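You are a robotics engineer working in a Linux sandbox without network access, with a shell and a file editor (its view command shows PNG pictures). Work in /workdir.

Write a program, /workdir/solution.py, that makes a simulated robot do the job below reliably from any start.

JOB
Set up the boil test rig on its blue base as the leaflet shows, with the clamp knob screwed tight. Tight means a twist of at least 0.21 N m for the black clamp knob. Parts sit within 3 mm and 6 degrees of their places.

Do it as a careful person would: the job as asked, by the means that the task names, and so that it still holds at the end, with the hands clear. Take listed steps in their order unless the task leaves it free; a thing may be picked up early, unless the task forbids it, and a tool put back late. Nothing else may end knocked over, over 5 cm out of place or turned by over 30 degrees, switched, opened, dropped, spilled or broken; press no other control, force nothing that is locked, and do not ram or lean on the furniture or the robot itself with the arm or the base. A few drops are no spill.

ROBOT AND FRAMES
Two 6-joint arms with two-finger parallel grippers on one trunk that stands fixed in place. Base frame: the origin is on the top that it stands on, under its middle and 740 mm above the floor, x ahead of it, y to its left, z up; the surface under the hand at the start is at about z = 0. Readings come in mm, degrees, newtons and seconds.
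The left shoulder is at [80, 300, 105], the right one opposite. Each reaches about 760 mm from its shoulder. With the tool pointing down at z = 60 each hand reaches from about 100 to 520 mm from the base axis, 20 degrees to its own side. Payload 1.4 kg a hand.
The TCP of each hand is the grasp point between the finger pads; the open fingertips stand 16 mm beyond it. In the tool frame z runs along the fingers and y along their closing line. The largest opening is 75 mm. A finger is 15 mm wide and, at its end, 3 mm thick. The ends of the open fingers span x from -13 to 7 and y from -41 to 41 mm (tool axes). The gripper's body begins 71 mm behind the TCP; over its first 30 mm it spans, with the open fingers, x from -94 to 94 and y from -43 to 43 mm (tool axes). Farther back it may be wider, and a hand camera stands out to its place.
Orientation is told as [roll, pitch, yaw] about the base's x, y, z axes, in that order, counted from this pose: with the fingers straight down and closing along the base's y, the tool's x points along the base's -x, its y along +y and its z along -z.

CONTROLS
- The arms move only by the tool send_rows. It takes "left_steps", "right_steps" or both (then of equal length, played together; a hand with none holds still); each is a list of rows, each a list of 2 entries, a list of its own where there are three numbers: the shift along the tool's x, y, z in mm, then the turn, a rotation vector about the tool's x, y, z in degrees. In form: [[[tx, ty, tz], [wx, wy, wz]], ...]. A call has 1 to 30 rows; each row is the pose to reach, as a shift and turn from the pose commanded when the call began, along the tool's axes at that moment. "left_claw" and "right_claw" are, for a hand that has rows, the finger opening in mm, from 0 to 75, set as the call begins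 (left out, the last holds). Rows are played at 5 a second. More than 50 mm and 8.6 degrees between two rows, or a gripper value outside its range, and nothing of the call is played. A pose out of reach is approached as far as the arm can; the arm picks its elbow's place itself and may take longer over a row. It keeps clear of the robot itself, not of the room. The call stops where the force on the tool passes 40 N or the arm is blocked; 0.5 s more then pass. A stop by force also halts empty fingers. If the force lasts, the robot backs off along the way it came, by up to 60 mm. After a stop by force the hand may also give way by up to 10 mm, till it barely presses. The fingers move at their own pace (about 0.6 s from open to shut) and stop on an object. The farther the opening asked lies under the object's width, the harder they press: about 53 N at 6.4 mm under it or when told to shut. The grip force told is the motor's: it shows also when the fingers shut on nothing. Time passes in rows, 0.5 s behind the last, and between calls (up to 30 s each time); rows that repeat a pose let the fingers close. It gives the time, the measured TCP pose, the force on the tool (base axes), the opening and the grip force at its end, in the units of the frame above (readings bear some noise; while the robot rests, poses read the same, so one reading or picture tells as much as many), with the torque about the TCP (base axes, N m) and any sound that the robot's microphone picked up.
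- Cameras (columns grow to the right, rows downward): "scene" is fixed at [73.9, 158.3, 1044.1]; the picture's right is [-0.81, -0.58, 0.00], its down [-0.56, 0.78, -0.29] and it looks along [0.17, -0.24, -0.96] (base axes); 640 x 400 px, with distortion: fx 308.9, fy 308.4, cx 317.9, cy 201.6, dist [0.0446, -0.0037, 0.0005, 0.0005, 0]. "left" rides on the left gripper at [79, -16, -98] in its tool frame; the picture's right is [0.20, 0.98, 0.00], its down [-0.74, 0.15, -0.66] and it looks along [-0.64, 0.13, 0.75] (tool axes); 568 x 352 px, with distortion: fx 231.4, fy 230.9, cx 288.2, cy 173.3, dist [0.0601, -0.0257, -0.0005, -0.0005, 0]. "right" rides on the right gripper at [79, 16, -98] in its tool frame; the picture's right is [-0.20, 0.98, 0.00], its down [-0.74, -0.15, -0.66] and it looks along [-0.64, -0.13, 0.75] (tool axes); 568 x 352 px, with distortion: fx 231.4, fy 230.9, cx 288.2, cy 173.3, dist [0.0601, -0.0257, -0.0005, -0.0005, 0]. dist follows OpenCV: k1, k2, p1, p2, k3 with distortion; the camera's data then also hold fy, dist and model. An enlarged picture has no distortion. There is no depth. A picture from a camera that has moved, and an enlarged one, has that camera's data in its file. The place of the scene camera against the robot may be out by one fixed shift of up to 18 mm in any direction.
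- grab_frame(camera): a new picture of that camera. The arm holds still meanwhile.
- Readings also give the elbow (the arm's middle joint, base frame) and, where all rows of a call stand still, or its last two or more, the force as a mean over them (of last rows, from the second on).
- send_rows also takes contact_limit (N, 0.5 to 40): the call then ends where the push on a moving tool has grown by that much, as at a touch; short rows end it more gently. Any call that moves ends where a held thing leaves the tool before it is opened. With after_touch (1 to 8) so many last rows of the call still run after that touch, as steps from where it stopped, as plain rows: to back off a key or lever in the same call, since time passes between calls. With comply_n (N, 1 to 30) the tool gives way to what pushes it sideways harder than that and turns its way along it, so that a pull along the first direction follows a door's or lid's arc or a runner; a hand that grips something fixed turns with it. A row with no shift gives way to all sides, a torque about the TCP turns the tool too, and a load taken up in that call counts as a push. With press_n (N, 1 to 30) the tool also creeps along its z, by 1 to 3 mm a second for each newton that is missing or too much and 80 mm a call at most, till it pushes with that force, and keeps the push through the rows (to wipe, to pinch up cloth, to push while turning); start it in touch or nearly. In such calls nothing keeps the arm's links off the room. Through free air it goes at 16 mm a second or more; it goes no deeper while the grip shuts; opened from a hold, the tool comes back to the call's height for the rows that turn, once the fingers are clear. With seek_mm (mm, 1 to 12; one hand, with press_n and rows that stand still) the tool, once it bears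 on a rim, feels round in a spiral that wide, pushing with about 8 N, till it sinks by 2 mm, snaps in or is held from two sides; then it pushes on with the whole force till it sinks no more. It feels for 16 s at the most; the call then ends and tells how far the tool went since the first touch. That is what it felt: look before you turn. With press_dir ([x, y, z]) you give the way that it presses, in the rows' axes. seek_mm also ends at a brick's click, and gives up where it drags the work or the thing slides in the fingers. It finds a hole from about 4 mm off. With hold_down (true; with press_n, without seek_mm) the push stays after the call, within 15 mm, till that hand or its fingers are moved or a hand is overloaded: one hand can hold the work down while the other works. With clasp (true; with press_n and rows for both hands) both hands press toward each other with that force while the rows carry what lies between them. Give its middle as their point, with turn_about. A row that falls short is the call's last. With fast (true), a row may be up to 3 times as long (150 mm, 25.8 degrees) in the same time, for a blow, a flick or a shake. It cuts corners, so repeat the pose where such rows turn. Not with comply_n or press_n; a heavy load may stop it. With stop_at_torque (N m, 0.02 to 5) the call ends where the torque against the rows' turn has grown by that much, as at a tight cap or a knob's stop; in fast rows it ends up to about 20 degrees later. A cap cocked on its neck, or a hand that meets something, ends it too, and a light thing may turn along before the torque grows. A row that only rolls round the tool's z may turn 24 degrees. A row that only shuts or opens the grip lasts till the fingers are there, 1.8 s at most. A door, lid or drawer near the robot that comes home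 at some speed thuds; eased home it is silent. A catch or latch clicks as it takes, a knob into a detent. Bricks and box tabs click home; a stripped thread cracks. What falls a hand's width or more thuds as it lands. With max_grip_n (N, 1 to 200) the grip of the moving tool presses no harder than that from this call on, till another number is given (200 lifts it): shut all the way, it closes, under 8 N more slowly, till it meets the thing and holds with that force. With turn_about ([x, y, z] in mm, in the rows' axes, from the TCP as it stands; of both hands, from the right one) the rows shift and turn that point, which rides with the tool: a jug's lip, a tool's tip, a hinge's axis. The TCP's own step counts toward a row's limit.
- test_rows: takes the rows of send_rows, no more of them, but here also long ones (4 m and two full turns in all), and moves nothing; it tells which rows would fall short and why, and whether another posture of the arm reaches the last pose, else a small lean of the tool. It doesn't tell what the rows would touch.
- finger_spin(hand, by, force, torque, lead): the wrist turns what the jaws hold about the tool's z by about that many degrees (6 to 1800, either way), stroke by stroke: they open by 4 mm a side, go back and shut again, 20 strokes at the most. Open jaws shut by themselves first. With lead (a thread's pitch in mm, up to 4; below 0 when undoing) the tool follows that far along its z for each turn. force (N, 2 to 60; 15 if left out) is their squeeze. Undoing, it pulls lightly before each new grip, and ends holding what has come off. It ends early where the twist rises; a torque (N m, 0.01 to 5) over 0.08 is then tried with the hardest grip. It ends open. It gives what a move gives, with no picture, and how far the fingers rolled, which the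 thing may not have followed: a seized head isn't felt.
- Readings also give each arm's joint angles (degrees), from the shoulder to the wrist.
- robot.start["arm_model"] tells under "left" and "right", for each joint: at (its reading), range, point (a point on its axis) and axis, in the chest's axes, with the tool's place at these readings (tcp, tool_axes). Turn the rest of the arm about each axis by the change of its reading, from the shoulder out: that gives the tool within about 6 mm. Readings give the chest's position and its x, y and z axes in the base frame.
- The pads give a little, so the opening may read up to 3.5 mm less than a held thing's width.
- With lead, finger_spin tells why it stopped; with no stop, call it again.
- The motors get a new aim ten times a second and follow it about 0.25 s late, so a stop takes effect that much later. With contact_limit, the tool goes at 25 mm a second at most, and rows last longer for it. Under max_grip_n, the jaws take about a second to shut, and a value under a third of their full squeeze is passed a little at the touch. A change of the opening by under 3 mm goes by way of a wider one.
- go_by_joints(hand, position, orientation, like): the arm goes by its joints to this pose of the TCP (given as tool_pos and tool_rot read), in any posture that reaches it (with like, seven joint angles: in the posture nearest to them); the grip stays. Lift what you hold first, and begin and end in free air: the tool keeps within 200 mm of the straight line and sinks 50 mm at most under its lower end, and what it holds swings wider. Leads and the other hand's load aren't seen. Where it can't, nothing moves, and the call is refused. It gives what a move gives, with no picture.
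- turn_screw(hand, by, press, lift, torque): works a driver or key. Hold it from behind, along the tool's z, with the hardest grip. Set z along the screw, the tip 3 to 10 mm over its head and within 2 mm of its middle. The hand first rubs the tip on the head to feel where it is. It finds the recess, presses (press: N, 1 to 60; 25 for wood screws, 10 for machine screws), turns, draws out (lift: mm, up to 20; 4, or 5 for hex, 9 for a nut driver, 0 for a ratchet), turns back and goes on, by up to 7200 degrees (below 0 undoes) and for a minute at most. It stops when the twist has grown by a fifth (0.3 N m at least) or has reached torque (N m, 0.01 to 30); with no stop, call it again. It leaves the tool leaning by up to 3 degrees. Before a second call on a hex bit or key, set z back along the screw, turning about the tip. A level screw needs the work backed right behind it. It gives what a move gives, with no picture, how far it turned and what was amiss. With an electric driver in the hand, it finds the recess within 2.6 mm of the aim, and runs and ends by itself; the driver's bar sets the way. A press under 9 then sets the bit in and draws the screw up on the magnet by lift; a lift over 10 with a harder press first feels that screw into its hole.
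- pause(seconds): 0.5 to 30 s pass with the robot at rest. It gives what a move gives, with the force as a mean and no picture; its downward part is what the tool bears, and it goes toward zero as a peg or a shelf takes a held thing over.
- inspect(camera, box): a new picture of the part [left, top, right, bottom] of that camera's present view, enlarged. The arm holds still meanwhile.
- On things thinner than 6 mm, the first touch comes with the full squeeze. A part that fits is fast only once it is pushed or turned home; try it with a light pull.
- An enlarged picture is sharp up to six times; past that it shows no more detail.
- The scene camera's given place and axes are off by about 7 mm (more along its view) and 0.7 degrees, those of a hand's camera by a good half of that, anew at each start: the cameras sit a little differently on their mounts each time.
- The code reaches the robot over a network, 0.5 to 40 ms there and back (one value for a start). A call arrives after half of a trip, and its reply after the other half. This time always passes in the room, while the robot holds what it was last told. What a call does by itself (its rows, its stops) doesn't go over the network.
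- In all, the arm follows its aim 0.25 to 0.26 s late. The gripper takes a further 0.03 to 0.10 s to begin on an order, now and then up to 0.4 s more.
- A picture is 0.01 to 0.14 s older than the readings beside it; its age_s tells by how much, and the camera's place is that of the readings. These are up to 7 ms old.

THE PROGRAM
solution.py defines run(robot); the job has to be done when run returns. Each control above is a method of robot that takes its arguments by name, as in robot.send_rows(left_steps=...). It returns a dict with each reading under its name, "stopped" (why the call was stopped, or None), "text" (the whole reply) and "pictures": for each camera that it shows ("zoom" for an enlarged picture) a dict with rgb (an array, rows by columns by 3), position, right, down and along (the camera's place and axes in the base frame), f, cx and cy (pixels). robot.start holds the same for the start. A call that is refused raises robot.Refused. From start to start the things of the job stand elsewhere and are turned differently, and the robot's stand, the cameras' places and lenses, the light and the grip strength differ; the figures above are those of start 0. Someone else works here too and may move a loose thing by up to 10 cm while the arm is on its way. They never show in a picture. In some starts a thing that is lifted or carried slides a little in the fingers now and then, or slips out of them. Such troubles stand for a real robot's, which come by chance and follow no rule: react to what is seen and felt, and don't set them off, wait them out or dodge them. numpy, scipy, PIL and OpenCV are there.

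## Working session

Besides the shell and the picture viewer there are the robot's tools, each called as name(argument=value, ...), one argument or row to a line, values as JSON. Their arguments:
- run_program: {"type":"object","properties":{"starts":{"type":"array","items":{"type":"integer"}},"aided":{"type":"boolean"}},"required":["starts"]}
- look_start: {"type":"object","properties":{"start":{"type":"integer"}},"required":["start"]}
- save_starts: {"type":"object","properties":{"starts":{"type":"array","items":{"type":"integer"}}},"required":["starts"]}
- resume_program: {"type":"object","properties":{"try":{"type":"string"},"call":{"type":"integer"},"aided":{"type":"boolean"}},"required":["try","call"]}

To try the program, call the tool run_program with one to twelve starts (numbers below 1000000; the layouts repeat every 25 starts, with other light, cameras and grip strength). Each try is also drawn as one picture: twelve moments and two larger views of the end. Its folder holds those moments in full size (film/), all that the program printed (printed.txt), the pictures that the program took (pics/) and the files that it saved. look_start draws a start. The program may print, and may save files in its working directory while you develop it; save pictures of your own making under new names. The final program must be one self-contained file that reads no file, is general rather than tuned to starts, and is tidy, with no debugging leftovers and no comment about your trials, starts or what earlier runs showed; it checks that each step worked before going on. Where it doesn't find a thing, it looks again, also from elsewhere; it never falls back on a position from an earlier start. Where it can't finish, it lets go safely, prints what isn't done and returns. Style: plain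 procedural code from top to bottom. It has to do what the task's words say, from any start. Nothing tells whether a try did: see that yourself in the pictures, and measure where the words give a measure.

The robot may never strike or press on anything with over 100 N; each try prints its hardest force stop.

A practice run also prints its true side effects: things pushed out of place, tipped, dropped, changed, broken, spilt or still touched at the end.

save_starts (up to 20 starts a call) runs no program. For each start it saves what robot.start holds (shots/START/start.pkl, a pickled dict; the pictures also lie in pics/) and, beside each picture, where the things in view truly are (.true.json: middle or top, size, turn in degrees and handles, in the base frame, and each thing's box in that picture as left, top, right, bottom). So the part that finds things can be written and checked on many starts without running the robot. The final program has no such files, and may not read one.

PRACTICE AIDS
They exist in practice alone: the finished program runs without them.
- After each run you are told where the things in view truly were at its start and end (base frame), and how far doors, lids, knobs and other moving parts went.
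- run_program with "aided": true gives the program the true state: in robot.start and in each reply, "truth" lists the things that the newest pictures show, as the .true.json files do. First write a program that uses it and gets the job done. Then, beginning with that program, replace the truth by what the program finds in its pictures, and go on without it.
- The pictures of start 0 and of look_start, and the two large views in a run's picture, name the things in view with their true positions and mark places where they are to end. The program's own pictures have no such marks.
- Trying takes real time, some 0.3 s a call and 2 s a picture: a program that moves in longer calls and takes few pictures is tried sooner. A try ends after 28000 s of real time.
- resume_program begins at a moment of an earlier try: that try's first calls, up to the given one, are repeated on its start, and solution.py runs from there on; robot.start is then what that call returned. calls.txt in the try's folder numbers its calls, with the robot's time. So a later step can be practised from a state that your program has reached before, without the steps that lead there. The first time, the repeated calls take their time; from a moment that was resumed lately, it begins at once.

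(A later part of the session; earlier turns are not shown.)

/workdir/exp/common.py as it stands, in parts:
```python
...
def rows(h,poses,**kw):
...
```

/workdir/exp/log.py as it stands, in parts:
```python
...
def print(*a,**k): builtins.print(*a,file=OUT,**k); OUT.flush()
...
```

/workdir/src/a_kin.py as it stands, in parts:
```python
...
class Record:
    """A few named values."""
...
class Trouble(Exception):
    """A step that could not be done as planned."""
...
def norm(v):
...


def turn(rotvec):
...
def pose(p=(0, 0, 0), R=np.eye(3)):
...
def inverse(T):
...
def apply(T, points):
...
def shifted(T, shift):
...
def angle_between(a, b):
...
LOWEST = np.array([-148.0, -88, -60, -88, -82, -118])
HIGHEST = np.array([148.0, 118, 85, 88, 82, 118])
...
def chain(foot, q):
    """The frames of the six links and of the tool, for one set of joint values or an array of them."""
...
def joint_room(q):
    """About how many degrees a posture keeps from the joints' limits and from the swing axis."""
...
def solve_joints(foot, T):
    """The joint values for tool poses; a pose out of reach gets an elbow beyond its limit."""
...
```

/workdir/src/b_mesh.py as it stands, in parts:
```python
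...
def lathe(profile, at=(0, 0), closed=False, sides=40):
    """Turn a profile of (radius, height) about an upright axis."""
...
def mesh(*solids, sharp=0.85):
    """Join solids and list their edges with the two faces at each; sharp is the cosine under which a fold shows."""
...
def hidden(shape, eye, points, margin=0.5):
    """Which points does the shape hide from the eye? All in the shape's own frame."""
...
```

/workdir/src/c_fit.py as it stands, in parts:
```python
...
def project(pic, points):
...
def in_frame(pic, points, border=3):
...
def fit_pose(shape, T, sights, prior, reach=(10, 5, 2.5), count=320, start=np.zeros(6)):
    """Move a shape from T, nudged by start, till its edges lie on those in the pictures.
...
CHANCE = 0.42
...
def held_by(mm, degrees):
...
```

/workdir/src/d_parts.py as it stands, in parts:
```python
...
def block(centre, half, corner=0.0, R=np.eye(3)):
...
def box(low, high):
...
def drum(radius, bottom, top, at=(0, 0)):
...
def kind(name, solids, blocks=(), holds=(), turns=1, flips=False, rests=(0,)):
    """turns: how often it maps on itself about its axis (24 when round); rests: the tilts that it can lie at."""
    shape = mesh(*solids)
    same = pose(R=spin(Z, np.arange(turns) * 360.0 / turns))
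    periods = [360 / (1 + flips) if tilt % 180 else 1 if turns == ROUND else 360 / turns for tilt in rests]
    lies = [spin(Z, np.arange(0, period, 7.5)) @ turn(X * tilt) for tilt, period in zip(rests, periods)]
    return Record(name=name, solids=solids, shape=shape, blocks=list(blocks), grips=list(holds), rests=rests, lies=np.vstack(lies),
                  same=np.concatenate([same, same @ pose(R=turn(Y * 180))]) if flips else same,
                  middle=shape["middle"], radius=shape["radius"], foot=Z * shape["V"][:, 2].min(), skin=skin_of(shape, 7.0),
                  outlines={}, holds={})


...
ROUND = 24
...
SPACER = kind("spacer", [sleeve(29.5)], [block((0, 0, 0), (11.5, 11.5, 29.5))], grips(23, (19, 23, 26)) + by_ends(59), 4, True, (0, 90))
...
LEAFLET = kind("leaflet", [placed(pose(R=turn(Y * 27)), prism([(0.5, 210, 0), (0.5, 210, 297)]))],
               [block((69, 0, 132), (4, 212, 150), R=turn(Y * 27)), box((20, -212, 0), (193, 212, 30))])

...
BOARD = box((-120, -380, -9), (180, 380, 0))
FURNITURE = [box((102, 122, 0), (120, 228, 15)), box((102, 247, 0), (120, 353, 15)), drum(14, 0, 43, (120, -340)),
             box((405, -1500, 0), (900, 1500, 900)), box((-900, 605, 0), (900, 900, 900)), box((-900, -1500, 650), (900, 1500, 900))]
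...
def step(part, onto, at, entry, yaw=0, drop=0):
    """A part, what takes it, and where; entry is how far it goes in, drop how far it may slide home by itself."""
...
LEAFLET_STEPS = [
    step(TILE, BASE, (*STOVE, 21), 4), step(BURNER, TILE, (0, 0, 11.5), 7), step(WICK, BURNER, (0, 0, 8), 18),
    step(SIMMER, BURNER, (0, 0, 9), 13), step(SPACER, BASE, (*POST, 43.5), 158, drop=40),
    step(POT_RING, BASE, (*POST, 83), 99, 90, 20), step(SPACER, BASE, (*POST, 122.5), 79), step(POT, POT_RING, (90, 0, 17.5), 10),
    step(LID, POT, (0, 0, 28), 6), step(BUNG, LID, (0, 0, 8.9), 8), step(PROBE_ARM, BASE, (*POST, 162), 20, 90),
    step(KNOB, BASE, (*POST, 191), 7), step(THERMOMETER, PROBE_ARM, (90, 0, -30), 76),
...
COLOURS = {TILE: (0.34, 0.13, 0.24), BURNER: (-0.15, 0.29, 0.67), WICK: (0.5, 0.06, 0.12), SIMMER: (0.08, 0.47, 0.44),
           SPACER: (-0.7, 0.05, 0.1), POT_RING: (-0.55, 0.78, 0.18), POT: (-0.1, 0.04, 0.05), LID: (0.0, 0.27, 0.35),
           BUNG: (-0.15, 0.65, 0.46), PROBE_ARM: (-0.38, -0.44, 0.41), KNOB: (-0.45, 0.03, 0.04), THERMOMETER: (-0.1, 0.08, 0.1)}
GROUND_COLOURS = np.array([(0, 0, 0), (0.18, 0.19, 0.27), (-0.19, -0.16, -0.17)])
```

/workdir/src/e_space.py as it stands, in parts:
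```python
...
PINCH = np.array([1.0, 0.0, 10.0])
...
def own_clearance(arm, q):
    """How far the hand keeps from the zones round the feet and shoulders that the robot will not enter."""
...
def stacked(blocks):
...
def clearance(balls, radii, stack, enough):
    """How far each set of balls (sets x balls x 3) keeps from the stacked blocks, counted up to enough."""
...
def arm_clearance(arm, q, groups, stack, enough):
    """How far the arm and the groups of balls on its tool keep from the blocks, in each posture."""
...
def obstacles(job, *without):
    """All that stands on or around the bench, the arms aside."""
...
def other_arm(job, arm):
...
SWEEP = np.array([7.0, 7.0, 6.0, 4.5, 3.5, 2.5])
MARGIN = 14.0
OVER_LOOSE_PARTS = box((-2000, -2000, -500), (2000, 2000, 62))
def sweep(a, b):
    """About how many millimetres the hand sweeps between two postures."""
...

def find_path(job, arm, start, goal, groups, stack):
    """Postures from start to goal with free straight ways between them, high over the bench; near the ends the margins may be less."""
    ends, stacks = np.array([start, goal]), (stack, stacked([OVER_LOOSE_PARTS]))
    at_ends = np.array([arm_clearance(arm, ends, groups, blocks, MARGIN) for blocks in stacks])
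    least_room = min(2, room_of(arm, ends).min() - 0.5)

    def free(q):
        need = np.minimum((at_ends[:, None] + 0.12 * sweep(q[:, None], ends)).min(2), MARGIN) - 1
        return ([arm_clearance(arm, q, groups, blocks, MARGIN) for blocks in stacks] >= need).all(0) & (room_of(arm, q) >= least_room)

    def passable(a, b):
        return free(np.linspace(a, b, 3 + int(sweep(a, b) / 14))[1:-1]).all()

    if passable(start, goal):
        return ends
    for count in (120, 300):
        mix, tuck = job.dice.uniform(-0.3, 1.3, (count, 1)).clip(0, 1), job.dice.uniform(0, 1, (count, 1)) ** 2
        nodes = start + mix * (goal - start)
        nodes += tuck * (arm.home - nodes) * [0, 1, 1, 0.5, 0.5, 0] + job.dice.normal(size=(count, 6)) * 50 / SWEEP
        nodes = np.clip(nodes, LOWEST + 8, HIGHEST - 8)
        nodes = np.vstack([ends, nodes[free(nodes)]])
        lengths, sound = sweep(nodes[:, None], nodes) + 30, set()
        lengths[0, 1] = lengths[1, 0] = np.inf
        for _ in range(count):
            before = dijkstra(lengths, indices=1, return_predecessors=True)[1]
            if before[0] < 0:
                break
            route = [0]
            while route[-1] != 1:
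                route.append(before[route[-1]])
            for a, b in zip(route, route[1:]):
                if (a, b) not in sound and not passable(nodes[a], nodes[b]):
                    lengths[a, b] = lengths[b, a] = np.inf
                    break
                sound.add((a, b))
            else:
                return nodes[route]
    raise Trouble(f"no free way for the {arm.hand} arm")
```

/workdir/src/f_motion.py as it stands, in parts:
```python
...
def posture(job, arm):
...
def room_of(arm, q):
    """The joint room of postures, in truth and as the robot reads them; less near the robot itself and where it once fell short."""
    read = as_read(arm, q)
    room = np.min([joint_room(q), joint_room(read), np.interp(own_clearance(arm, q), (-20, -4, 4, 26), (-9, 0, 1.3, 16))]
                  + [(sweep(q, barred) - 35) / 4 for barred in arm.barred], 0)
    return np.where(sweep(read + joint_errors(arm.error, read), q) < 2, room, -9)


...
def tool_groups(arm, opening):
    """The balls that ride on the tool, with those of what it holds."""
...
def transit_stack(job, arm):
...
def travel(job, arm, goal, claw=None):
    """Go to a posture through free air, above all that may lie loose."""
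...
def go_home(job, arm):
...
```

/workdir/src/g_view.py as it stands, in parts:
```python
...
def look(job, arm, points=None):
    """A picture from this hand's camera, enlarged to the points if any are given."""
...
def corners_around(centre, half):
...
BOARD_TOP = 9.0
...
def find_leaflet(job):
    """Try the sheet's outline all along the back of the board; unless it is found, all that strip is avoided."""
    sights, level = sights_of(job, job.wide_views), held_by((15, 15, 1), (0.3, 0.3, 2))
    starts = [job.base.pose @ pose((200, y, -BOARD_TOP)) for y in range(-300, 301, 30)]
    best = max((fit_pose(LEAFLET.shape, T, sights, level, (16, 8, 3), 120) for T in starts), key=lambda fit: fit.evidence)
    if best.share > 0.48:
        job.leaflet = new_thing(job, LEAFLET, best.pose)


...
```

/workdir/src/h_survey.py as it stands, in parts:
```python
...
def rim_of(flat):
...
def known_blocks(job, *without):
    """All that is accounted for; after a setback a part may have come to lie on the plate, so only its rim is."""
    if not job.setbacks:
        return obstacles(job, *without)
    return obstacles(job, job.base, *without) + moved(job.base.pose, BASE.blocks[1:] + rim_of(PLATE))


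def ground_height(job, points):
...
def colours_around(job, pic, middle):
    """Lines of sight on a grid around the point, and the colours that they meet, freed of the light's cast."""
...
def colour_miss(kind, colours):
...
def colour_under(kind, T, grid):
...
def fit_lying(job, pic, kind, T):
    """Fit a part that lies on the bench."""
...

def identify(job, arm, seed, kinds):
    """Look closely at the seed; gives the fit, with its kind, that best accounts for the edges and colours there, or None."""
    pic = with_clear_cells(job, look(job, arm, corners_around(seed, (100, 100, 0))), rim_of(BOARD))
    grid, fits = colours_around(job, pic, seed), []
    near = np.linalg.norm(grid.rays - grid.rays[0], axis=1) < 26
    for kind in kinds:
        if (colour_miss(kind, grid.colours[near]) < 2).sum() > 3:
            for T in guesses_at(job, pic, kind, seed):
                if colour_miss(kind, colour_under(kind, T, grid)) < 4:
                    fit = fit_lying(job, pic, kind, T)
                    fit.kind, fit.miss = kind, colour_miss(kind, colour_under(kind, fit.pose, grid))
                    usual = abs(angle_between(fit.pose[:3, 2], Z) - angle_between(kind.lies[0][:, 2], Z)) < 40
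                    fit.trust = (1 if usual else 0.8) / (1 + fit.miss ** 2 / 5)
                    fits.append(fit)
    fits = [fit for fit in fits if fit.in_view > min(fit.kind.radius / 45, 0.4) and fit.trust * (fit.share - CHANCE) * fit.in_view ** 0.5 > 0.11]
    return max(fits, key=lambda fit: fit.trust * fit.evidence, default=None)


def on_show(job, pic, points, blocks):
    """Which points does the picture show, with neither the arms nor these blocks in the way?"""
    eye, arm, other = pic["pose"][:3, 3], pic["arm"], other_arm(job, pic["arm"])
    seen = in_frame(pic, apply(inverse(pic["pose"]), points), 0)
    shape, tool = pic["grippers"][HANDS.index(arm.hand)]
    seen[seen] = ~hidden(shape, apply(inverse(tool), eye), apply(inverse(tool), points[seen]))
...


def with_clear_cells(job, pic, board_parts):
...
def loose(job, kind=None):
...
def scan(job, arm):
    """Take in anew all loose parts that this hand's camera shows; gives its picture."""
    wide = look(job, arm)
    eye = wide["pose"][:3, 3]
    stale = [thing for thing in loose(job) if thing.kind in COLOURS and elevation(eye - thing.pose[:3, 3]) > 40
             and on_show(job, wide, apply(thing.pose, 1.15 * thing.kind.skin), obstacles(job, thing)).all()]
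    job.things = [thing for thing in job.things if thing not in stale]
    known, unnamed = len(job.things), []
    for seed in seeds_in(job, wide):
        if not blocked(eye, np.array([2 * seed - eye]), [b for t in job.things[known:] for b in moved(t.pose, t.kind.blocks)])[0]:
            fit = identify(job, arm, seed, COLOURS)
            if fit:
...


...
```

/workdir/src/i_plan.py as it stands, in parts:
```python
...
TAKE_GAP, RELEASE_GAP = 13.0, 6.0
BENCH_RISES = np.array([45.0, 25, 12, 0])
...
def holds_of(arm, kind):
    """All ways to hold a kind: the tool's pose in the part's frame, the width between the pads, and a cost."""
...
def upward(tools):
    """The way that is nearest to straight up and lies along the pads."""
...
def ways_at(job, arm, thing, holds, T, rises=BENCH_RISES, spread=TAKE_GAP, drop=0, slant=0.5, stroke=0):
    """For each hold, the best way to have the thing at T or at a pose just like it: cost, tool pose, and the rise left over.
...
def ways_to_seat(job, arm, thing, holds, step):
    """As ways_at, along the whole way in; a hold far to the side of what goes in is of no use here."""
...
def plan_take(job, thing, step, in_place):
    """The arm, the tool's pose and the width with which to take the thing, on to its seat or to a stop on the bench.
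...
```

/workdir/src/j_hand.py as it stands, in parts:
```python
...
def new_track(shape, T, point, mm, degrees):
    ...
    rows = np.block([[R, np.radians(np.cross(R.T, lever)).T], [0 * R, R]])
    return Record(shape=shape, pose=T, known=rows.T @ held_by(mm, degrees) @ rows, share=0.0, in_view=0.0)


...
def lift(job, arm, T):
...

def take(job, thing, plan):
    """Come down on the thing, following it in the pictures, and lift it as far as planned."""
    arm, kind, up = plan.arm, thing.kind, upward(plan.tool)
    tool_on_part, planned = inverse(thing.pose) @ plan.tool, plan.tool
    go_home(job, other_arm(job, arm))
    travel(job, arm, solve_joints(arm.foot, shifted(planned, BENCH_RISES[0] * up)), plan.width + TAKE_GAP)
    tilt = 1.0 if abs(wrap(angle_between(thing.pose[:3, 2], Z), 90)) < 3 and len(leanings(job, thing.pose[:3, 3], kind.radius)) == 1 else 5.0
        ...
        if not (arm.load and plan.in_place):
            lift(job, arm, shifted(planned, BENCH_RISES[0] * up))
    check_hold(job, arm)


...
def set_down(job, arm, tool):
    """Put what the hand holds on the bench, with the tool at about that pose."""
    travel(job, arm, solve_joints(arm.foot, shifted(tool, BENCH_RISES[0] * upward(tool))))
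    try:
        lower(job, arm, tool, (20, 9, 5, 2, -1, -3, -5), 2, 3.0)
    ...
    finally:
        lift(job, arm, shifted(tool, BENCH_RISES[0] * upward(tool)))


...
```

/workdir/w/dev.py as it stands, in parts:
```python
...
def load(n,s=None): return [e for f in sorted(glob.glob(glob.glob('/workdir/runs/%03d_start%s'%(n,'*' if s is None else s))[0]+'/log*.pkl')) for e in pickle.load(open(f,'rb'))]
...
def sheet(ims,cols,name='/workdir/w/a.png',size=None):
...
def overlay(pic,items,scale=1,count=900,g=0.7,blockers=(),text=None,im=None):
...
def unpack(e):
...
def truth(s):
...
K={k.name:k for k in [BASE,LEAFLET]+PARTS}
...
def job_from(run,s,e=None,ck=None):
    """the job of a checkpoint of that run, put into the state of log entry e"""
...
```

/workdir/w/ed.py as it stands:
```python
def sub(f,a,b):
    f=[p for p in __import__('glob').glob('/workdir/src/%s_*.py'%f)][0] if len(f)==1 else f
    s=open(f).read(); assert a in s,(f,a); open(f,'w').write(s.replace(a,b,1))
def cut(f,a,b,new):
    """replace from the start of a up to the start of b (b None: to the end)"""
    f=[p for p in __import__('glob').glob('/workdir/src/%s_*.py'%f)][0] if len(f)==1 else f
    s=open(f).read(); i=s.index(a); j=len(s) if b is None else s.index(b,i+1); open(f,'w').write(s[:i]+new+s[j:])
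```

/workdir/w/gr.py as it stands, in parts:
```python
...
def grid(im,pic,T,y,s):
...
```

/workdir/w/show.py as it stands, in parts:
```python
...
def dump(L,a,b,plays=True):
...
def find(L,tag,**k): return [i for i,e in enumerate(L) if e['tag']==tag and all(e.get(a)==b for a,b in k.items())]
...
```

```bash
cd /workdir/w && cat > v42.py <<'EOF'
exec(open('show.py').read().split("\nif __name__")[0])
L=load(34,50); g=[i for i in find(L,'grip',kind='spacer')][1]
e=[x for x in L[:g] if x['tag']=='pic'][-1]
job=job_from(34,50,dict(reading=e['reading'],state=L[g]['state']),ck=6)
job.things=[t for t in job.things]; job.mounted=[t for t in job.things if t.seated][2:]
th=loose(job,SPACER)[0]; print(th.pose[:3,3])
p=plan_take(job,th,LEAFLET_STEPS[6],False); arm=p.arm
print(p.cost,p.direct,p.tool, p.width)
goal=solve_joints(arm.foot,shifted(p.tool,45*upward(p.tool))); start=posture(job,arm)
print('start',start,'goal',goal,'room',room_of(arm,np.array([start,goal])),'own',own_clearance(arm,np.array([start,goal])))
groups=tool_groups(arm,36); st=transit_stack(job,arm)
q=np.linspace(start,goal,25)
print(np.c_[arm_clearance(arm,q,groups,st,30),arm_clearance(arm,q,groups,stacked([OVER_LOOSE_PARTS]),30),room_of(arm,q),own_clearance(arm,q),joint_room(q)].T)
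print([(t.kind.name,np.round(t.pose[:3,3])) for t in loose(job)])
for k in range(3):
    try: print(find_path(job,arm,start,goal,groups,st))
    except Trouble as t: print(t)
EOF
python v42.py; cat > v43.py <<'EOF'
exec(open('show.py').read().split("\nif __name__")[0])
L=load(34,66); e=L[-1]; e0=[x for x in L if x['tag']=='pic'][-1]
job=job_from(34,66,dict(reading=e0['reading'],state=e['state']),ck=6)
job.mounted=[t for t in job.things if t.seated][2:]
print([(t.kind.name,np.round(t.pose[:3,3])) for t in loose(job)])
th=loose(job,SPACER)[0]; print(th.pose)
st=LEAFLET_STEPS[6]
for arm in job.arms.values():
    h=holds_of(arm,SPACER); tk=ways_at(job,arm,th,h,th.pose); on=ways_to_seat(job,arm,th,h,st)
    print(arm.hand,np.isfinite(tk.costs).sum(),np.isfinite(on.costs).sum())
    for k in np.flatnonzero(np.isfinite(tk.costs)): print('  ',h.widths[k],np.round(apply(h.tools[k],PINCH)),np.round(h.tools[k][:3,2],2),'take %.1f on %.1f'%(tk.costs[k],on.costs[k]))
EOF
python v43.py | head -70
```

```text
[ 115.53 -229.18   29.47]
9.646455179929685 False [[  -0.94   -0.23   -0.25  119.  ]
 [  -0.22    0.97   -0.06 -228.39]
 [   0.26   -0.     -0.97   19.87]
 [   0.      0.      0.      1.  ]] 23
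start [-42.46 -35.95  11.83  66.98  -0.26  -0.51] goal [ 32.82 -16.38  46.81  73.75  -4.84  19.02] room [16.   4.1] own [89.78  8.2 ]
[[ 26.22  29.99  30.    30.    30.    30.    30.    30.    30.    23.15  16.34  10.22   5.32   0.91  -2.95  -3.32  -0.47  -3.92  -9.38 -21.34 -26.07 -27.53 -39.69 -51.45 -51.46]
 [ 30.    30.    30.    30.    30.    30.    30.    30.    30.    30.    30.    30.    30.    30.    30.    30.    30.    24.96  18.26  11.64   5.49  -0.15  -5.26  -9.84 -13.98]
 [ 16.    16.    16.    15.95  15.73  15.5   15.24  14.96  14.65  14.34  14.    13.65  13.29  12.92  12.54  12.16  11.76  11.36  10.96  10.56  10.16   9.76   9.36   8.97   4.1 ]
 [ 89.78  86.21  82.71  79.3   75.98  72.76  69.63  66.61  63.7   60.91  57.58  54.04  50.63  47.35  44.22  41.23  38.41  35.75  33.27  30.97  28.86  26.96  23.39  15.78   8.2 ]
 [ 19.45  20.74  20.46  20.18  19.9   19.61  19.33  19.05  18.77  18.49  18.2   17.92  17.64  17.36  17.07  16.79  16.51  16.23  15.95  15.66  15.38  15.1   14.82  14.54  14.25]]
[('draft screen', array([425.,  54.,  54.])), ('draft screen', array([425., 179.,  54.])), ('probe arm', array([  45., -410.,   10.])), ('pot', array([122., 156.,  27.])), ('thermometer', array([ 184., -318.,   29.])), ('spacer', array([ 116., -229.,   29.])), ('lid', array([560., 141.,   8.])), ('bung', array([ 474., -375.,   18.])), ('thermometer', array([ 506., -305.,   17.])), ('knob', array([ 161., -168.,   11.]))]
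no free way for the right arm
no free way for the right arm
no free way for the right arm
[('draft screen', array([425., 154.,  54.])), ('draft screen', array([424., 279.,  54.])), ('probe arm', array([ 347., -192.,   19.])), ('spacer', array([ 305., -449.,   12.])), ('thermometer', array([ 179., -253.,   33.])), ('wick', array([199., -27.,  19.])), ('pot', array([176., 270.,  31.])), ('spacer', array([ 315., -445.,   16.])), ('lid', array([109.,   0.,   8.])), ('knob', array([ 256., -320.,   20.])), ('burner', array([ 425., -348.,   29.])), ('bung', array([ 277., -533.,    8.]))]
[[   1.     -0.01    0.06  305.38]
 [   0.06    0.     -1.   -449.11]
 [   0.01    1.      0.     11.59]
 [   0.      0.      0.      1.  ]]
left 0 64
right 0 82
```

```bash
cd /workdir/w && cat > v44.py <<'EOF'
exec(open('show.py').read().split("\nif __name__")[0])
import re
def truths(run,s):
    return truth(s)
out=[]
for s in (50,53,55,57,58,61,63,64,65,66,68,69):
    L=load(34,s); TR=truth(s); prev=None; seen=[]; n=0
    for i,e in enumerate(L):
        if 'state' not in e: continue
        th=[(nm,T) for nm,T,h,sd in e['state']['things'] if not sd and not h and nm!='draft screen']
        if prev is not None and L[prev].get('by')=='identify':
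            old=[(nm,T) for nm,T,h,sd in L[prev]['state']['things']]
            for nm,T in th:
                if not any(nm==a and np.allclose(T,B) for a,B in old):
                    c=apply(T,K[nm].middle); n+=1
                    d=min([norm(t['centre']-c) for t in TR if t['kind']==nm] or [999])
                    dup=any(a==nm and norm(apply(B,K[nm].middle)-c)<30 for a,B in old)
                    if (d>9 or dup) and not any(a==nm and norm(c-b)<12 for a,b in seen):
                        seen.append((nm,c)); pic=unpack(L[prev])
                        im=overlay(pic,[(K[nm].shape,inverse(pic['pose'])@T)],1,300,.7); u=project(pic,apply(inverse(pic['pose']),c)); px=int(pic['f']/norm(c-pic['pose'][:3,3])*140)
                        im=cv2.resize(cv2.getRectSubPix(im,(px,px),tuple(u)),(170,170),interpolation=cv2.INTER_AREA)
                        cv2.putText(im,'%d/%d %s %s'%(s,prev,nm[:7],'dup' if dup else ''),(2,12),0,.42,(255,255,0)); out.append(im)
        prev=i
    print(s,n,len(seen),sum(e.get('by')=='identify' for e in L),sum(e['tag']=='pic' for e in L))
print(len(out)); sheet(out[:70],10)
EOF
python v44.py
```

```text
50 50 4 105 287
53 43 3 79 492
55 34 1 70 477
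57 41 3 73 526
58 42 2 71 544
61 42 2 82 552
63 32 2 51 444
64 37 2 73 492
65 51 4 86 491
66 44 4 77 260
68 55 6 84 504
69 34 3 68 457
36
```

View /workdir/w/a.png

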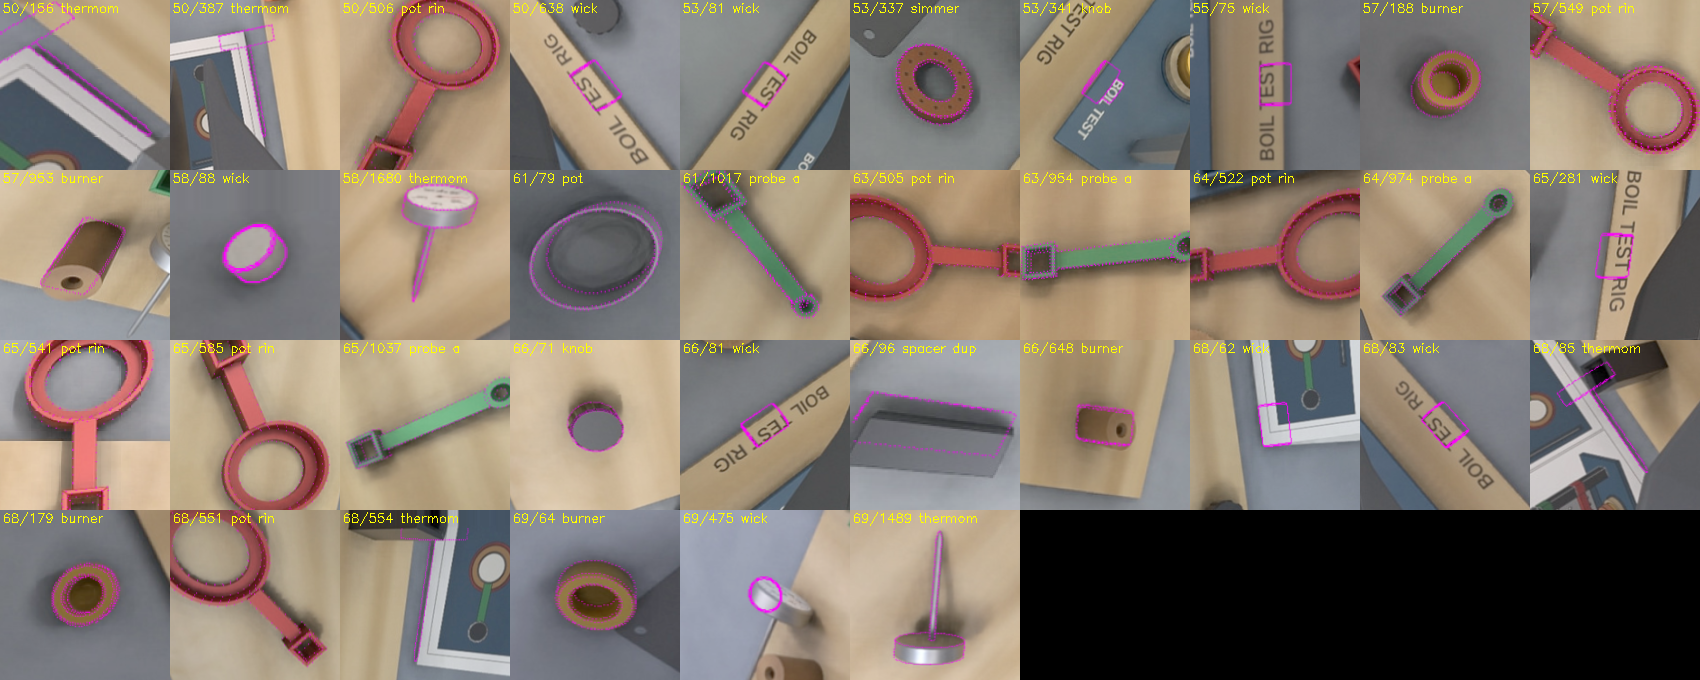

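```bash
cd /workdir/w && sed -i 's/^th=loose(job,SPACER)\[0\]; print(th.pose\[:3,3\])/th=loose(job,SPACER)[0]; job.reading=L[g+1]["reading"]; print([(i,L[i]["tag"],L[i].get("by"),L[i].get("hand")) for i in range(g-2,g+5)])/' v42.py && python v42.py | cut -c1-260
cat > v45.py <<'EOF'
exec(open('show.py').read().split("\nif __name__")[0])
PEG=mesh(lathe([(13,0),(13,42),(4,42),(4,30)]))
ims=[]
for s in (50,53,55,57,58,61,63,64,65,66,68,69):
    L=load(34,s); res=[]; lf=None
    for i,e in enumerate(L):
        if e['tag']=='pic' and e['by'] in('scan','identify'):
            B=e['state']['bench']; T=B@pose((116,-335,0)); p=e['pic']; seen=apply(inverse(p['pose'])@T,[[0,0,20.]])
            if in_frame(p,seen,30)[0] and p['f']/seen[0,2]>0.9 and len(res)<6:
                pic=unpack(e); fs=[fit_pose(PEG,shifted(T,np.array([a,b,0])),[(pic,pic['pose'],pic['grippers'])],held_by((15,15,.3),.2),(10,5,2.5),200) for a in(-9,0,9) for b in (-12,0,12)]
                f=max(fs,key=lambda f:f.share)
                if f.share>.65 and f.in_view>.8: res.append((inverse(B)@f.pose)[:2,3])
    th=dict((n,T) for n,T,h,sd in L[-1]['state']['things']); B=L[-1]['state']['bench']
    print(s,s%25,np.round(np.median(res,0),1) if res else None,len(res),'leaflet',np.round((inverse(B)@th['leaflet'])[:3,3]) if 'leaflet' in th else None)
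    if s in(50,68):
        for i in {50:(156,387),68:(62,85)}[s]:
            pic=unpack(L[i]); ims.append(overlay(pic,[(LEAFLET.shape,inverse(pic['pose'])@th['leaflet'])] if 'leaflet' in th else [],1,3000,text=f'{s} {i}'))
sheet(ims,2)
EOF
python v45.py
```

```text
[(590, 'pic', 'identify', None), (591, 'pic', 'identify', None), (592, 'grip', None, None), (593, 'play', ['travel', 'go_home', 'take', 'take'], 'left'), (594, 'said', None, None), (595, 'play', ['travel', 'take_view', 'inspect_at', 'locate'], 'right'), (596, 
9.646455179929685 False [[  -0.94   -0.23   -0.25  119.  ]
 [  -0.22    0.97   -0.06 -228.39]
 [   0.26   -0.     -0.97   19.87]
 [   0.      0.      0.      1.  ]] 23
start [-42.45 -35.95  11.83  66.87  -0.17  -0.5 ] goal [ 32.82 -16.38  46.81  73.75  -4.84  19.02] room [16.   4.1] own [90.09  8.2 ]
[[ 30.    30.    30.    30.    30.    30.    30.    30.    30.    30.    30.    30.    30.    30.    30.    30.    28.84  20.06  18.54  25.11  20.37  11.24   7.08   3.76   6.09]
 [ 30.    30.    30.    30.    30.    30.    30.    30.    30.    30.    30.    30.    30.    30.    30.    30.    30.    24.93  18.24  11.62   5.47  -0.16  -5.27  -9.84 -13.98]
 [ 16.    16.    16.    16.    15.82  15.58  15.31  15.03  14.72  14.4   14.06  13.71  13.35  12.97  12.59  12.2   11.8   11.4   10.99  10.59  10.18   9.78   9.37   8.97   4.1 ]
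 [ 90.09  86.5   82.99  79.57  76.23  72.99  69.85  66.82  63.9   61.09  57.68  54.13  50.71  47.42  44.27  41.28  38.44  35.78  33.29  30.99  28.88  26.97  23.42  15.8    8.2 ]
 [ 19.48  20.85  20.56  20.27  19.99  19.7   19.41  19.13  18.84  18.55  18.27  17.98  17.69  17.41  17.12  16.83  16.55  16.26  15.97  15.69  15.4   15.11  14.83  14.54  14.25]]
[('draft screen', array([425.,  54.,  54.])), ('draft screen', array([425., 179.,  54.])), ('probe arm', array([  45., -410.,   10.])), ('pot', array([122., 156.,  27.])), ('thermometer', array([ 184., -318.,   29.])), ('spacer', array([ 116., -229.,   29.])),
no free way for the right arm
no free way for the right arm
no free way for the right arm
50 0 [ 109.9 -327.6] 6 leaflet [209. -28.  -8.]
53 3 [ 108.9 -330.2] 6 leaflet [215. -30.  -9.]
55 5 [ 109.4 -329.7] 6 leaflet [206.  -2.  -8.]
57 7 [ 106.8 -329.9] 6 leaflet [211.  25.  -8.]
58 8 [ 109.2 -331.4] 6 leaflet [211. -26.  -8.]
61 11 [ 108.7 -331.9] 6 leaflet [198.  -4.  -7.]
63 13 [ 110.6 -328.7] 6 leaflet [205. -28.  -7.]
64 14 [ 109.5 -330. ] 6 leaflet [209.  -8.  -7.]
65 15 [ 110.7 -328.5] 6 leaflet [209.  -5.  -7.]
66 16 [ 108.9 -329. ] 6 leaflet [202.   8.  -9.]
68 18 [ 109.2 -332.7] 6 leaflet [214.  -6.  -8.]
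69 19 [ 109.8 -330.1] 6 leaflet [208. -52.  -8.]
```

View /workdir/w/a.png

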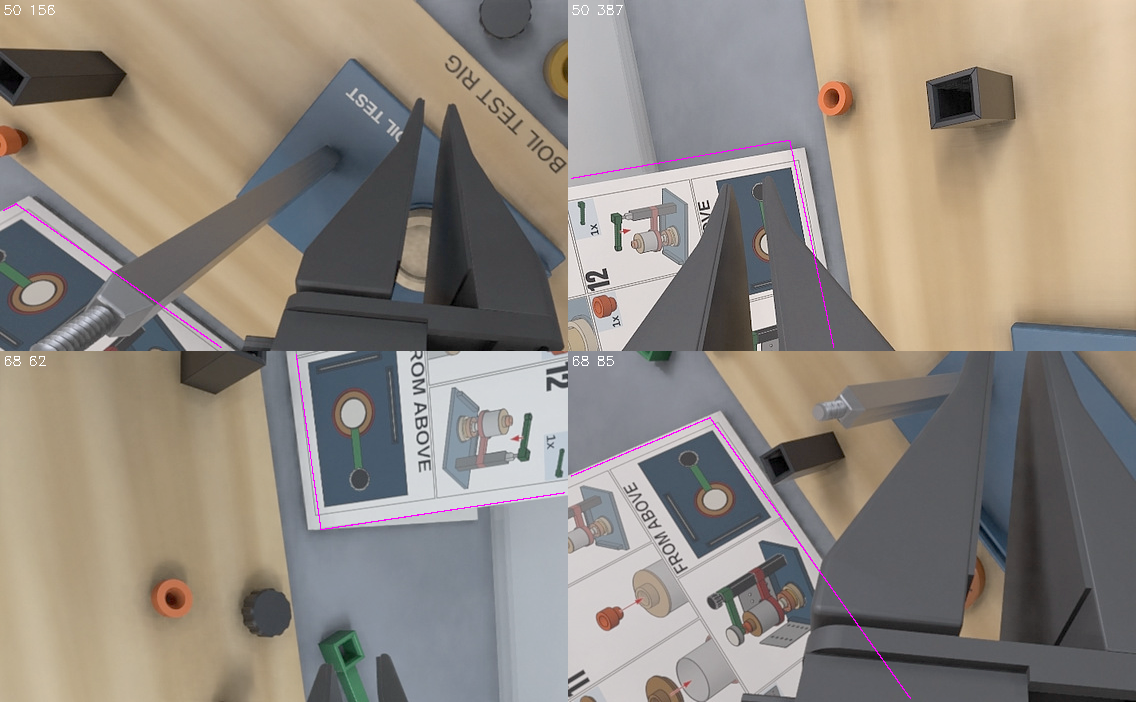

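```bash
cd /workdir/w && python - <<'EOF'
exec(open('ed.py').read())
sub('d','drum(14, 0, 43, (120, -340))','drum(15, 0, 43, (110, -330))')
sub('d','block((69, 0, 132), (4, 212, 150), R=turn(Y * 27)), box((20, -212, 0), (193, 212, 30))','block((68, 0, 132), (5, 215, 152), R=turn(Y * 27)), box((0, -215, 0), (193, 215, 12))')
sub('g','held_by((15, 15, 1), (0.3, 0.3, 2))','held_by((0.5, 15, 0.3), (0.3, 0.3, 1))')
sub('g','pose((200, y, -BOARD_TOP)) for y in range(-300, 301, 30)','pose((199, y, -BOARD_TOP)) for y in range(-300, 301, 20)')
EOF
cat > v46.py <<'EOF'
exec(open('show.py').read().split("\nif __name__")[0])
src=open('/workdir/src/h_survey.py').read(); i=src.index('def identify'); j=src.index('def on_show')
exec(src[i:j].replace('look(job, arm, corners_around(seed, (100, 100, 0)))','arm'))
R=[]
for s in [(50,53,55,57,58,61),(63,64,65,66,68,69)][int(sys.argv[1])]:
    L=load(34,s); TR=truth(s); prev=None
    for i,e in enumerate(L):
        if 'state' not in e: continue
        th=[(nm,T) for nm,T,h,sd in e['state']['things'] if not sd and not h and nm!='draft screen']
        if prev is not None and L[prev].get('by')=='identify':
            old=[(nm,T) for nm,T,h,sd in L[prev]['state']['things']]
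            new=[(nm,T) for nm,T in th if not any(nm==a and np.allclose(T,B) for a,B in old)][:1]
            for nm,T in new:
                c=apply(T,K[nm].middle); job=job_from(34,s,L[prev],ck=0); job.setbacks=L[prev]['state']['setbacks']; pic=unpack(L[prev]); pic['arm']=job.arms[pic['hand']]
                pic=with_clear_cells(job,pic,rim_of(BOARD)); f=fit_lying(job,pic,K[nm],T); grid=colours_around(job,pic,c)
                f0=fit_pose(K[nm].shape,f.pose,[({k:v for k,v in pic.items() if k!='clear'},pic['pose'],pic['grippers'])],held_by(.1,.1),(2,),260)
                on=hidden(K[nm].shape,apply(inverse(f.pose),grid.eye),apply(inverse(f.pose),grid.eye+2*grid.rays))
                col=colour_under(K[nm],f.pose,grid); gc=GROUND_COLOURS[int(round(ground_height(job,c)/11))]
                R.append(dict(s=s,i=prev,nm=nm,d=min([norm(t['centre']-c) for t in TR if t['kind']==nm] or [999]),tilt=angle_between(T[:3,2],Z),share=f.share,view=f.in_view,ev=f.evidence,miss=colour_miss(K[nm],col),
                  gm=np.linalg.norm((col-gc)/(0.25,0.06,0.08)),share0=f0.share,view0=f0.in_view))
        prev=i
pickle.dump(R,open(f'r46_{sys.argv[1]}.pkl','wb'))
EOF
python v46.py 0 & python v46.py 1; wait; python - <<'EOF'
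import pickle,numpy as np
R=sum((pickle.load(open(f'/workdir/w/r46_{i}.pkl','rb')) for i in (0,1)),[])
for r in R: r['sc']=(r['share']-.42)*r['view']**.5/(1+r['miss']**2/5)
f=lambda r:'%d/%d %-11s d%3.0f t%3.0f sh %.2f v %.2f ev %3.0f miss %.1f gm %.1f sc %.2f'%tuple(r[k] for k in('s','i','nm','d','tilt','share','view','ev','miss','gm','sc'))
print(len(R))
for r in sorted(R,key=lambda r:r['sc'])[:45]: print(f(r))
print()
for r in R:
    if r['nm']=='wick' and r['tilt']>40: print(f(r))
print(np.percentile([r['gm'] for r in R if r['nm']=='wick' and r['d']<9],[0,10,50]))
EOF
```

```text
505
57/953 burner      d800 t 90 sh 0.00 v 0.00 ev   0 miss 2.0 gm 4.8 sc -0.00
66/648 burner      d750 t 89 sh 0.00 v 0.00 ev   0 miss 1.7 gm 3.4 sc -0.00
50/387 thermometer d320 t 85 sh 0.50 v 0.53 ev  10 miss 1.2 gm 0.8 sc 0.04
53/327 wick        d339 t 92 sh 0.60 v 0.55 ev  13 miss 2.5 gm 1.8 sc 0.06
68/85 thermometer d280 t 79 sh 0.61 v 0.33 ev  19 miss 1.0 gm 0.8 sc 0.09
65/281 wick        d 99 t 83 sh 0.67 v 0.59 ev  22 miss 1.9 gm 0.6 sc 0.11
53/341 knob        d374 t 92 sh 0.73 v 0.53 ev  22 miss 2.1 gm 1.6 sc 0.12
68/97 wick        d344 t 91 sh 0.68 v 0.57 ev  22 miss 1.9 gm 0.7 sc 0.12
68/554 thermometer d214 t 88 sh 0.70 v 0.37 ev  31 miss 1.3 gm 1.4 sc 0.13
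53/81 wick        d339 t 92 sh 0.78 v 0.53 ev  29 miss 2.2 gm 0.9 sc 0.13
66/81 wick        d472 t 95 sh 0.75 v 0.53 ev  26 miss 2.1 gm 0.7 sc 0.13
69/475 wick        d693 t131 sh 0.59 v 0.85 ev  17 miss 1.0 gm 1.1 sc 0.13
55/75 wick        d169 t 90 sh 0.78 v 0.49 ev  26 miss 2.1 gm 4.3 sc 0.14
68/60 thermometer d  2 t 74 sh 0.78 v 0.27 ev  31 miss 1.4 gm 3.9 sc 0.14
68/83 wick        d344 t 91 sh 0.79 v 0.51 ev  28 miss 2.1 gm 0.9 sc 0.14
65/674 wick        d 95 t 93 sh 0.81 v 0.48 ev  24 miss 2.1 gm 4.4 sc 0.14
50/156 thermometer d306 t 74 sh 0.66 v 0.72 ev  43 miss 1.4 gm 0.4 sc 0.15
50/638 wick        d407 t 93 sh 0.80 v 0.46 ev  23 miss 1.9 gm 4.3 sc 0.15
58/495 pot ring    d  2 t 13 sh 0.60 v 0.90 ev 196 miss 0.8 gm 10.9 sc 0.15
61/55 spacer      d  3 t  1 sh 0.60 v 0.97 ev  49 miss 0.9 gm 2.4 sc 0.15
58/65 burner      d  1 t  0 sh 0.71 v 0.50 ev  54 miss 1.2 gm 9.2 sc 0.16
68/1553 wick        d632 t 91 sh 0.69 v 0.41 ev  17 miss 0.6 gm 1.8 sc 0.16
58/629 spacer      d  2 t  1 sh 0.61 v 1.00 ev  50 miss 0.8 gm 2.7 sc 0.17
63/72 pot         d  3 t  1 sh 0.66 v 0.57 ev  66 miss 0.5 gm 4.6 sc 0.17
61/403 spacer      d  1 t  1 sh 0.63 v 0.94 ev  53 miss 0.8 gm 2.9 sc 0.18
58/483 pot ring    d  2 t 10 sh 0.64 v 0.90 ev 233 miss 0.8 gm 10.6 sc 0.18
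65/516 pot ring    d  3 t  5 sh 0.72 v 0.92 ev 321 miss 1.6 gm 11.2 sc 0.19
66/96 spacer      d 12 t 84 sh 0.75 v 0.49 ev  52 miss 1.0 gm 2.7 sc 0.19
61/1017 probe arm   d221 t  1 sh 0.62 v 1.00 ev 100 miss 0.5 gm 10.0 sc 0.19
68/513 pot ring    d  3 t  5 sh 0.65 v 0.87 ev 235 miss 0.8 gm 10.6 sc 0.19
68/641 spacer      d  3 t  0 sh 0.82 v 0.64 ev  70 miss 1.8 gm 3.4 sc 0.19
50/506 pot ring    d621 t 13 sh 0.64 v 1.00 ev 268 miss 0.9 gm 10.0 sc 0.19
58/326 simmer ring d  3 t  0 sh 0.67 v 1.00 ev  99 miss 1.3 gm 5.1 sc 0.19
63/58 spacer      d  1 t  0 sh 0.84 v 0.70 ev  83 miss 2.0 gm 4.3 sc 0.19
53/69 spacer      d  2 t  0 sh 0.81 v 0.62 ev  71 miss 1.7 gm 2.7 sc 0.19
69/168 pot         d  1 t  0 sh 0.63 v 0.88 ev  73 miss 0.3 gm 4.2 sc 0.20
53/425 spacer      d  2 t  0 sh 0.81 v 0.70 ev  68 miss 1.8 gm 2.9 sc 0.20
55/551 spacer      d  1 t  1 sh 0.69 v 0.73 ev  60 miss 0.9 gm 4.3 sc 0.20
69/726 lid         d  2 t  1 sh 0.64 v 0.83 ev  77 miss 0.1 gm 1.6 sc 0.20
68/1564 thermometer d  3 t 90 sh 0.66 v 0.73 ev  51 miss 0.5 gm 3.7 sc 0.20
58/70 pot ring    d  3 t  2 sh 0.65 v 0.90 ev 246 miss 0.8 gm 10.6 sc 0.20
58/54 pot ring    d  3 t  1 sh 0.68 v 0.90 ev 267 miss 1.0 gm 10.3 sc 0.20
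55/385 spacer      d  2 t  0 sh 0.66 v 0.80 ev  52 miss 0.6 gm 2.8 sc 0.20
61/68 burner      d  2 t  0 sh 0.71 v 1.00 ev 112 miss 1.5 gm 7.5 sc 0.20
69/84 pot         d  4 t  7 sh 0.74 v 0.48 ev  66 miss 0.6 gm 4.0 sc 0.21

50/638 wick        d407 t 93 sh 0.80 v 0.46 ev  23 miss 1.9 gm 4.3 sc 0.15
53/81 wick        d339 t 92 sh 0.78 v 0.53 ev  29 miss 2.2 gm 0.9 sc 0.13
53/327 wick        d339 t 92 sh 0.60 v 0.55 ev  13 miss 2.5 gm 1.8 sc 0.06
55/75 wick        d169 t 90 sh 0.78 v 0.49 ev  26 miss 2.1 gm 4.3 sc 0.14
65/281 wick        d 99 t 83 sh 0.67 v 0.59 ev  22 miss 1.9 gm 0.6 sc 0.11
65/674 wick        d 95 t 93 sh 0.81 v 0.48 ev  24 miss 2.1 gm 4.4 sc 0.14
66/81 wick        d472 t 95 sh 0.75 v 0.53 ev  26 miss 2.1 gm 0.7 sc 0.13
68/62 wick        d633 t 93 sh 0.82 v 0.34 ev  18 miss 0.6 gm 2.0 sc 0.22
68/83 wick        d344 t 91 sh 0.79 v 0.51 ev  28 miss 2.1 gm 0.9 sc 0.14
68/97 wick        d344 t 91 sh 0.68 v 0.57 ev  22 miss 1.9 gm 0.7 sc 0.12
68/1553 wick        d632 t 91 sh 0.69 v 0.41 ev  17 miss 0.6 gm 1.8 sc 0.16
69/475 wick        d693 t131 sh 0.59 v 0.85 ev  17 miss 1.0 gm 1.1 sc 0.13
[1.66478048 2.01941369 3.08430478]
```

```bash
cd /workdir/w && python - <<'EOF'
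import pickle,numpy as np
R=sum((pickle.load(open(f'/workdir/w/r46_{i}.pkl','rb')) for i in (0,1)),[])
for r in R: r['te']=r['ev']/(1+r['miss']**2/5)
for nm in sorted({r['nm'] for r in R}):
    a=np.sort([r['te'] for r in R if r['nm']==nm and r['d']<9]); b=np.sort([r['te'] for r in R if r['nm']==nm and r['d']>=9 and r['te']<45])
    print(nm,len(a),np.round(a[:6]),'| off',np.round(b))
EOF
```

```text
bung 58 [22. 35. 37. 42. 43. 43.] | off []
burner 28 [41. 63. 78. 82. 83. 88.] | off [0. 0.]
heat tile 27 [127. 144. 149. 157. 165. 167.] | off []
knob 62 [30. 39. 41. 41. 44. 46.] | off [12.]
lid 41 [73. 77. 80. 82. 85. 85.] | off []
pot 28 [62. 63. 69. 71. 85. 85.] | off []
pot ring 26 [172. 205. 210. 214. 220. 221.] | off []
probe arm 26 [105. 112. 131. 137. 137. 143.] | off []
simmer ring 36 [ 75.  93.  95. 100. 101. 101.] | off []
spacer 56 [41. 42. 42. 43. 44. 45.] | off [43.]
thermometer 38 [22. 47. 48. 48. 48. 49.] | off [ 8. 16. 23. 31.]
wick 32 [28. 29. 31. 32. 34. 34.] | off [ 6. 13. 13. 13. 14. 14. 14. 14. 15. 15. 16. 17.]
```

```bash
cd /workdir/w && python - <<'EOF'
exec(open('ed.py').read())
sub('h','''    fits = [fit for fit in fits if fit.in_view > min(fit.kind.radius / 45, 0.4) and fit.trust * (fit.share - CHANCE) * fit.in_view ** 0.5 > 0.11]
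''','''    fits = [fit for fit in fits if fit.in_view > min(fit.kind.radius / 45, 0.4) and fit.trust * fit.evidence > 17
            and fit.trust * (fit.share - CHANCE) * fit.in_view ** 0.5 > 0.11 and not overlaps(job, fit.kind, fit.pose)]
''')
sub('h','def identify(','''def overlaps(job, kind, T):
    """Would a part at this pose take up the room of something known?"""
    return clearance(apply(T, (kind.skin + kind.middle) / 2)[None], [0.0], stacked(obstacles(job, job.base)), 1)[0] < 0


def identify(''')
sub('h','''    job.things = [thing for thing in job.things if thing not in stale]
''','''    job.things = [thing for thing in job.things if thing not in stale]
''')
sub('h','''    wide = look(job, arm)
    eye = wide["pose"][:3, 3]
    stale = [thing for thing in loose(job) if thing.kind in COLOURS and''','''    wide, wanted = look(job, arm), [step.kind for step in LEAFLET_STEPS[len(job.mounted):]]
    eye, kinds = wide["pose"][:3, 3], [kind for kind in COLOURS if kind in wanted]
    job.things = [thing for thing in job.things if thing.seated or thing.kind in wanted]
    stale = [thing for thing in loose(job) if thing.kind in kinds and''')
sub('h','identify(job, arm, seed, COLOURS)','identify(job, arm, seed, kinds)')
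sub('d','''    shape = mesh(*solids)
''','''    shape = {**mesh(*solids), "round": turns == ROUND}
''')
sub('j','''    return Record(shape=shape, pose=T, known=rows.T @ held_by(mm, degrees) @ rows, share=0.0, in_view=0.0)''','''    no_spin = np.diag([0, 0, 0, 0, 0, 20 * shape.get("round", False)])
    return Record(shape=shape, pose=T, known=rows.T @ held_by(mm, degrees) @ rows + no_spin, share=0.0, in_view=0.0)''')
# hover
sub('j','def take(job','''def over(thing, T, tool):
    """The tool drawn up along its pads till its fingertips are well clear of the thing at T."""
    depth = apply(T, thing.kind.skin)[:, 2].max() - apply(tool, PINCH)[2]
    return shifted(tool, max(BENCH_RISES[0], depth + 20) * upward(tool))


def take(job''')
sub('j','''    tool_on_part, planned = inverse(thing.pose) @ plan.tool, plan.tool
    go_home(job, other_arm(job, arm))
    travel(job, arm, solve_joints(arm.foot, shifted(planned, BENCH_RISES[0] * up)), plan.width + TAKE_GAP)''','''    tool_on_part, planned, clear = inverse(thing.pose) @ plan.tool, plan.tool, over(thing, thing.pose, plan.tool)
    go_home(job, other_arm(job, arm))
    travel(job, arm, solve_joints(arm.foot, clear), plan.width + TAKE_GAP)''')
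sub('j','lift(job, arm, shifted(planned, BENCH_RISES[0] * up))','lift(job, arm, clear)')
sub('j','''    travel(job, arm, solve_joints(arm.foot, shifted(tool, BENCH_RISES[0] * upward(tool))))
''','''    clear = over(arm.load, tool @ arm.hold, tool)
    travel(job, arm, solve_joints(arm.foot, clear))
''')
sub('j','lift(job, arm, shifted(tool, BENCH_RISES[0] * upward(tool)))','lift(job, arm, clear)')
# paths
cut('e','def find_path(','        for _ in range(count):','''def find_path(job, arm, start, goal, groups, stack):
    """Postures from start to goal with free straight ways between them, high over the bench; near the ends the margins may be less."""
    ends, stacks = np.array([start, goal]), (stack, stacked([OVER_LOOSE_PARTS]))
    at_ends = np.array([arm_clearance(arm, ends, groups, blocks, MARGIN) for blocks in stacks])
    least_room = min(2, room_of(arm, ends).min() - 0.5)
    above = solve_joints(arm.foot, shifted(chain(arm.foot, ends)[-1], np.array([20, 45, 90])[:, None, None] * Z)).reshape(-1, 6)

    def free(q, grace):
        need = np.minimum((at_ends[:, None] + 0.12 * np.maximum(sweep(q[:, None], ends) - grace, 0)).min(2), MARGIN) - 1
        return ([arm_clearance(arm, q, groups, blocks, MARGIN) for blocks in stacks] >= need).all(0) & (room_of(arm, q) >= least_room)

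    def passable(a, b, grace):
        return free(np.linspace(a, b, 3 + int(sweep(a, b) / 14))[1:-1], grace).all()

    if passable(start, goal, 0):
        return ends
    for count, grace in ((120, 0), (250, 0), (300, 60)):
        mix, tuck = job.dice.uniform(-0.3, 1.3, (count, 1)).clip(0, 1), job.dice.uniform(0, 1, (count, 1)) ** 2
        nodes = start + mix * (goal - start)
        nodes += tuck * (arm.home - nodes) * [0, 1, 1, 0.5, 0.5, 0] + job.dice.normal(size=(count, 6)) * 50 / SWEEP
        nodes = np.vstack([above, np.clip(nodes, LOWEST + 8, HIGHEST - 8)])
        nodes = np.vstack([ends, nodes[free(nodes, grace)]])
        lengths, sound = sweep(nodes[:, None], nodes) + 30, set()
''')
sub('e','passable(nodes[a], nodes[b]):','passable(nodes[a], nodes[b], grace):')
sub('e','''    raise Trouble(f"no free way''','''    arm.barred += [goal] * int(sweep(goal, arm.home) > 100)
    raise Trouble(f"no free way''')
sub('f','and where it once fell short.','and where it once could not get.')
EOF
grep -n "def pose\|def shifted" -A3 ../src/a_kin.py | head -12; sed -i 's/^goal=solve_joints(arm.foot,shifted(p.tool,45\*upward(p.tool)))/goal=solve_joints(arm.foot,over(th,th.pose,p.tool))/' v42.py; python v42.py | tail -8 | cut -c1-200
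```

```text
51:def pose(p=(0, 0, 0), R=np.eye(3)):
52-    T = np.zeros((np.shape(p)[:-1] or np.shape(R)[:-2]) + (4, 4))
53-    T[..., :3, :3], T[..., :3, 3], T[..., 3, 3] = R, p, 1
54-    return T
--
67:def shifted(T, shift):
68-    return pose(T[..., :3, 3] + shift, T[..., :3, :3])
69-
70-
 [19.48 20.6  20.06 19.53 19.   18.46 17.93 17.39 16.86 16.32 15.79 15.25 14.72 14.19 13.65 13.12 12.58 12.05 11.51 10.98 10.44  9.91  9.38  8.84  8.31]]
[('draft screen', array([425.,  54.,  54.])), ('draft screen', array([425., 179.,  54.])), ('probe arm', array([  45., -410.,   10.])), ('pot', array([122., 156.,  27.])), ('thermometer', array([ 184.
[[-42.45 -35.95  11.83  66.87  -0.17  -0.5 ]
 [ 32.84 -17.78  42.27  79.69  -4.84  19.04]]
[[-42.45 -35.95  11.83  66.87  -0.17  -0.5 ]
 [ 32.84 -17.78  42.27  79.69  -4.84  19.04]]
[[-42.45 -35.95  11.83  66.87  -0.17  -0.5 ]
 [ 32.84 -17.78  42.27  79.69  -4.84  19.04]]
```

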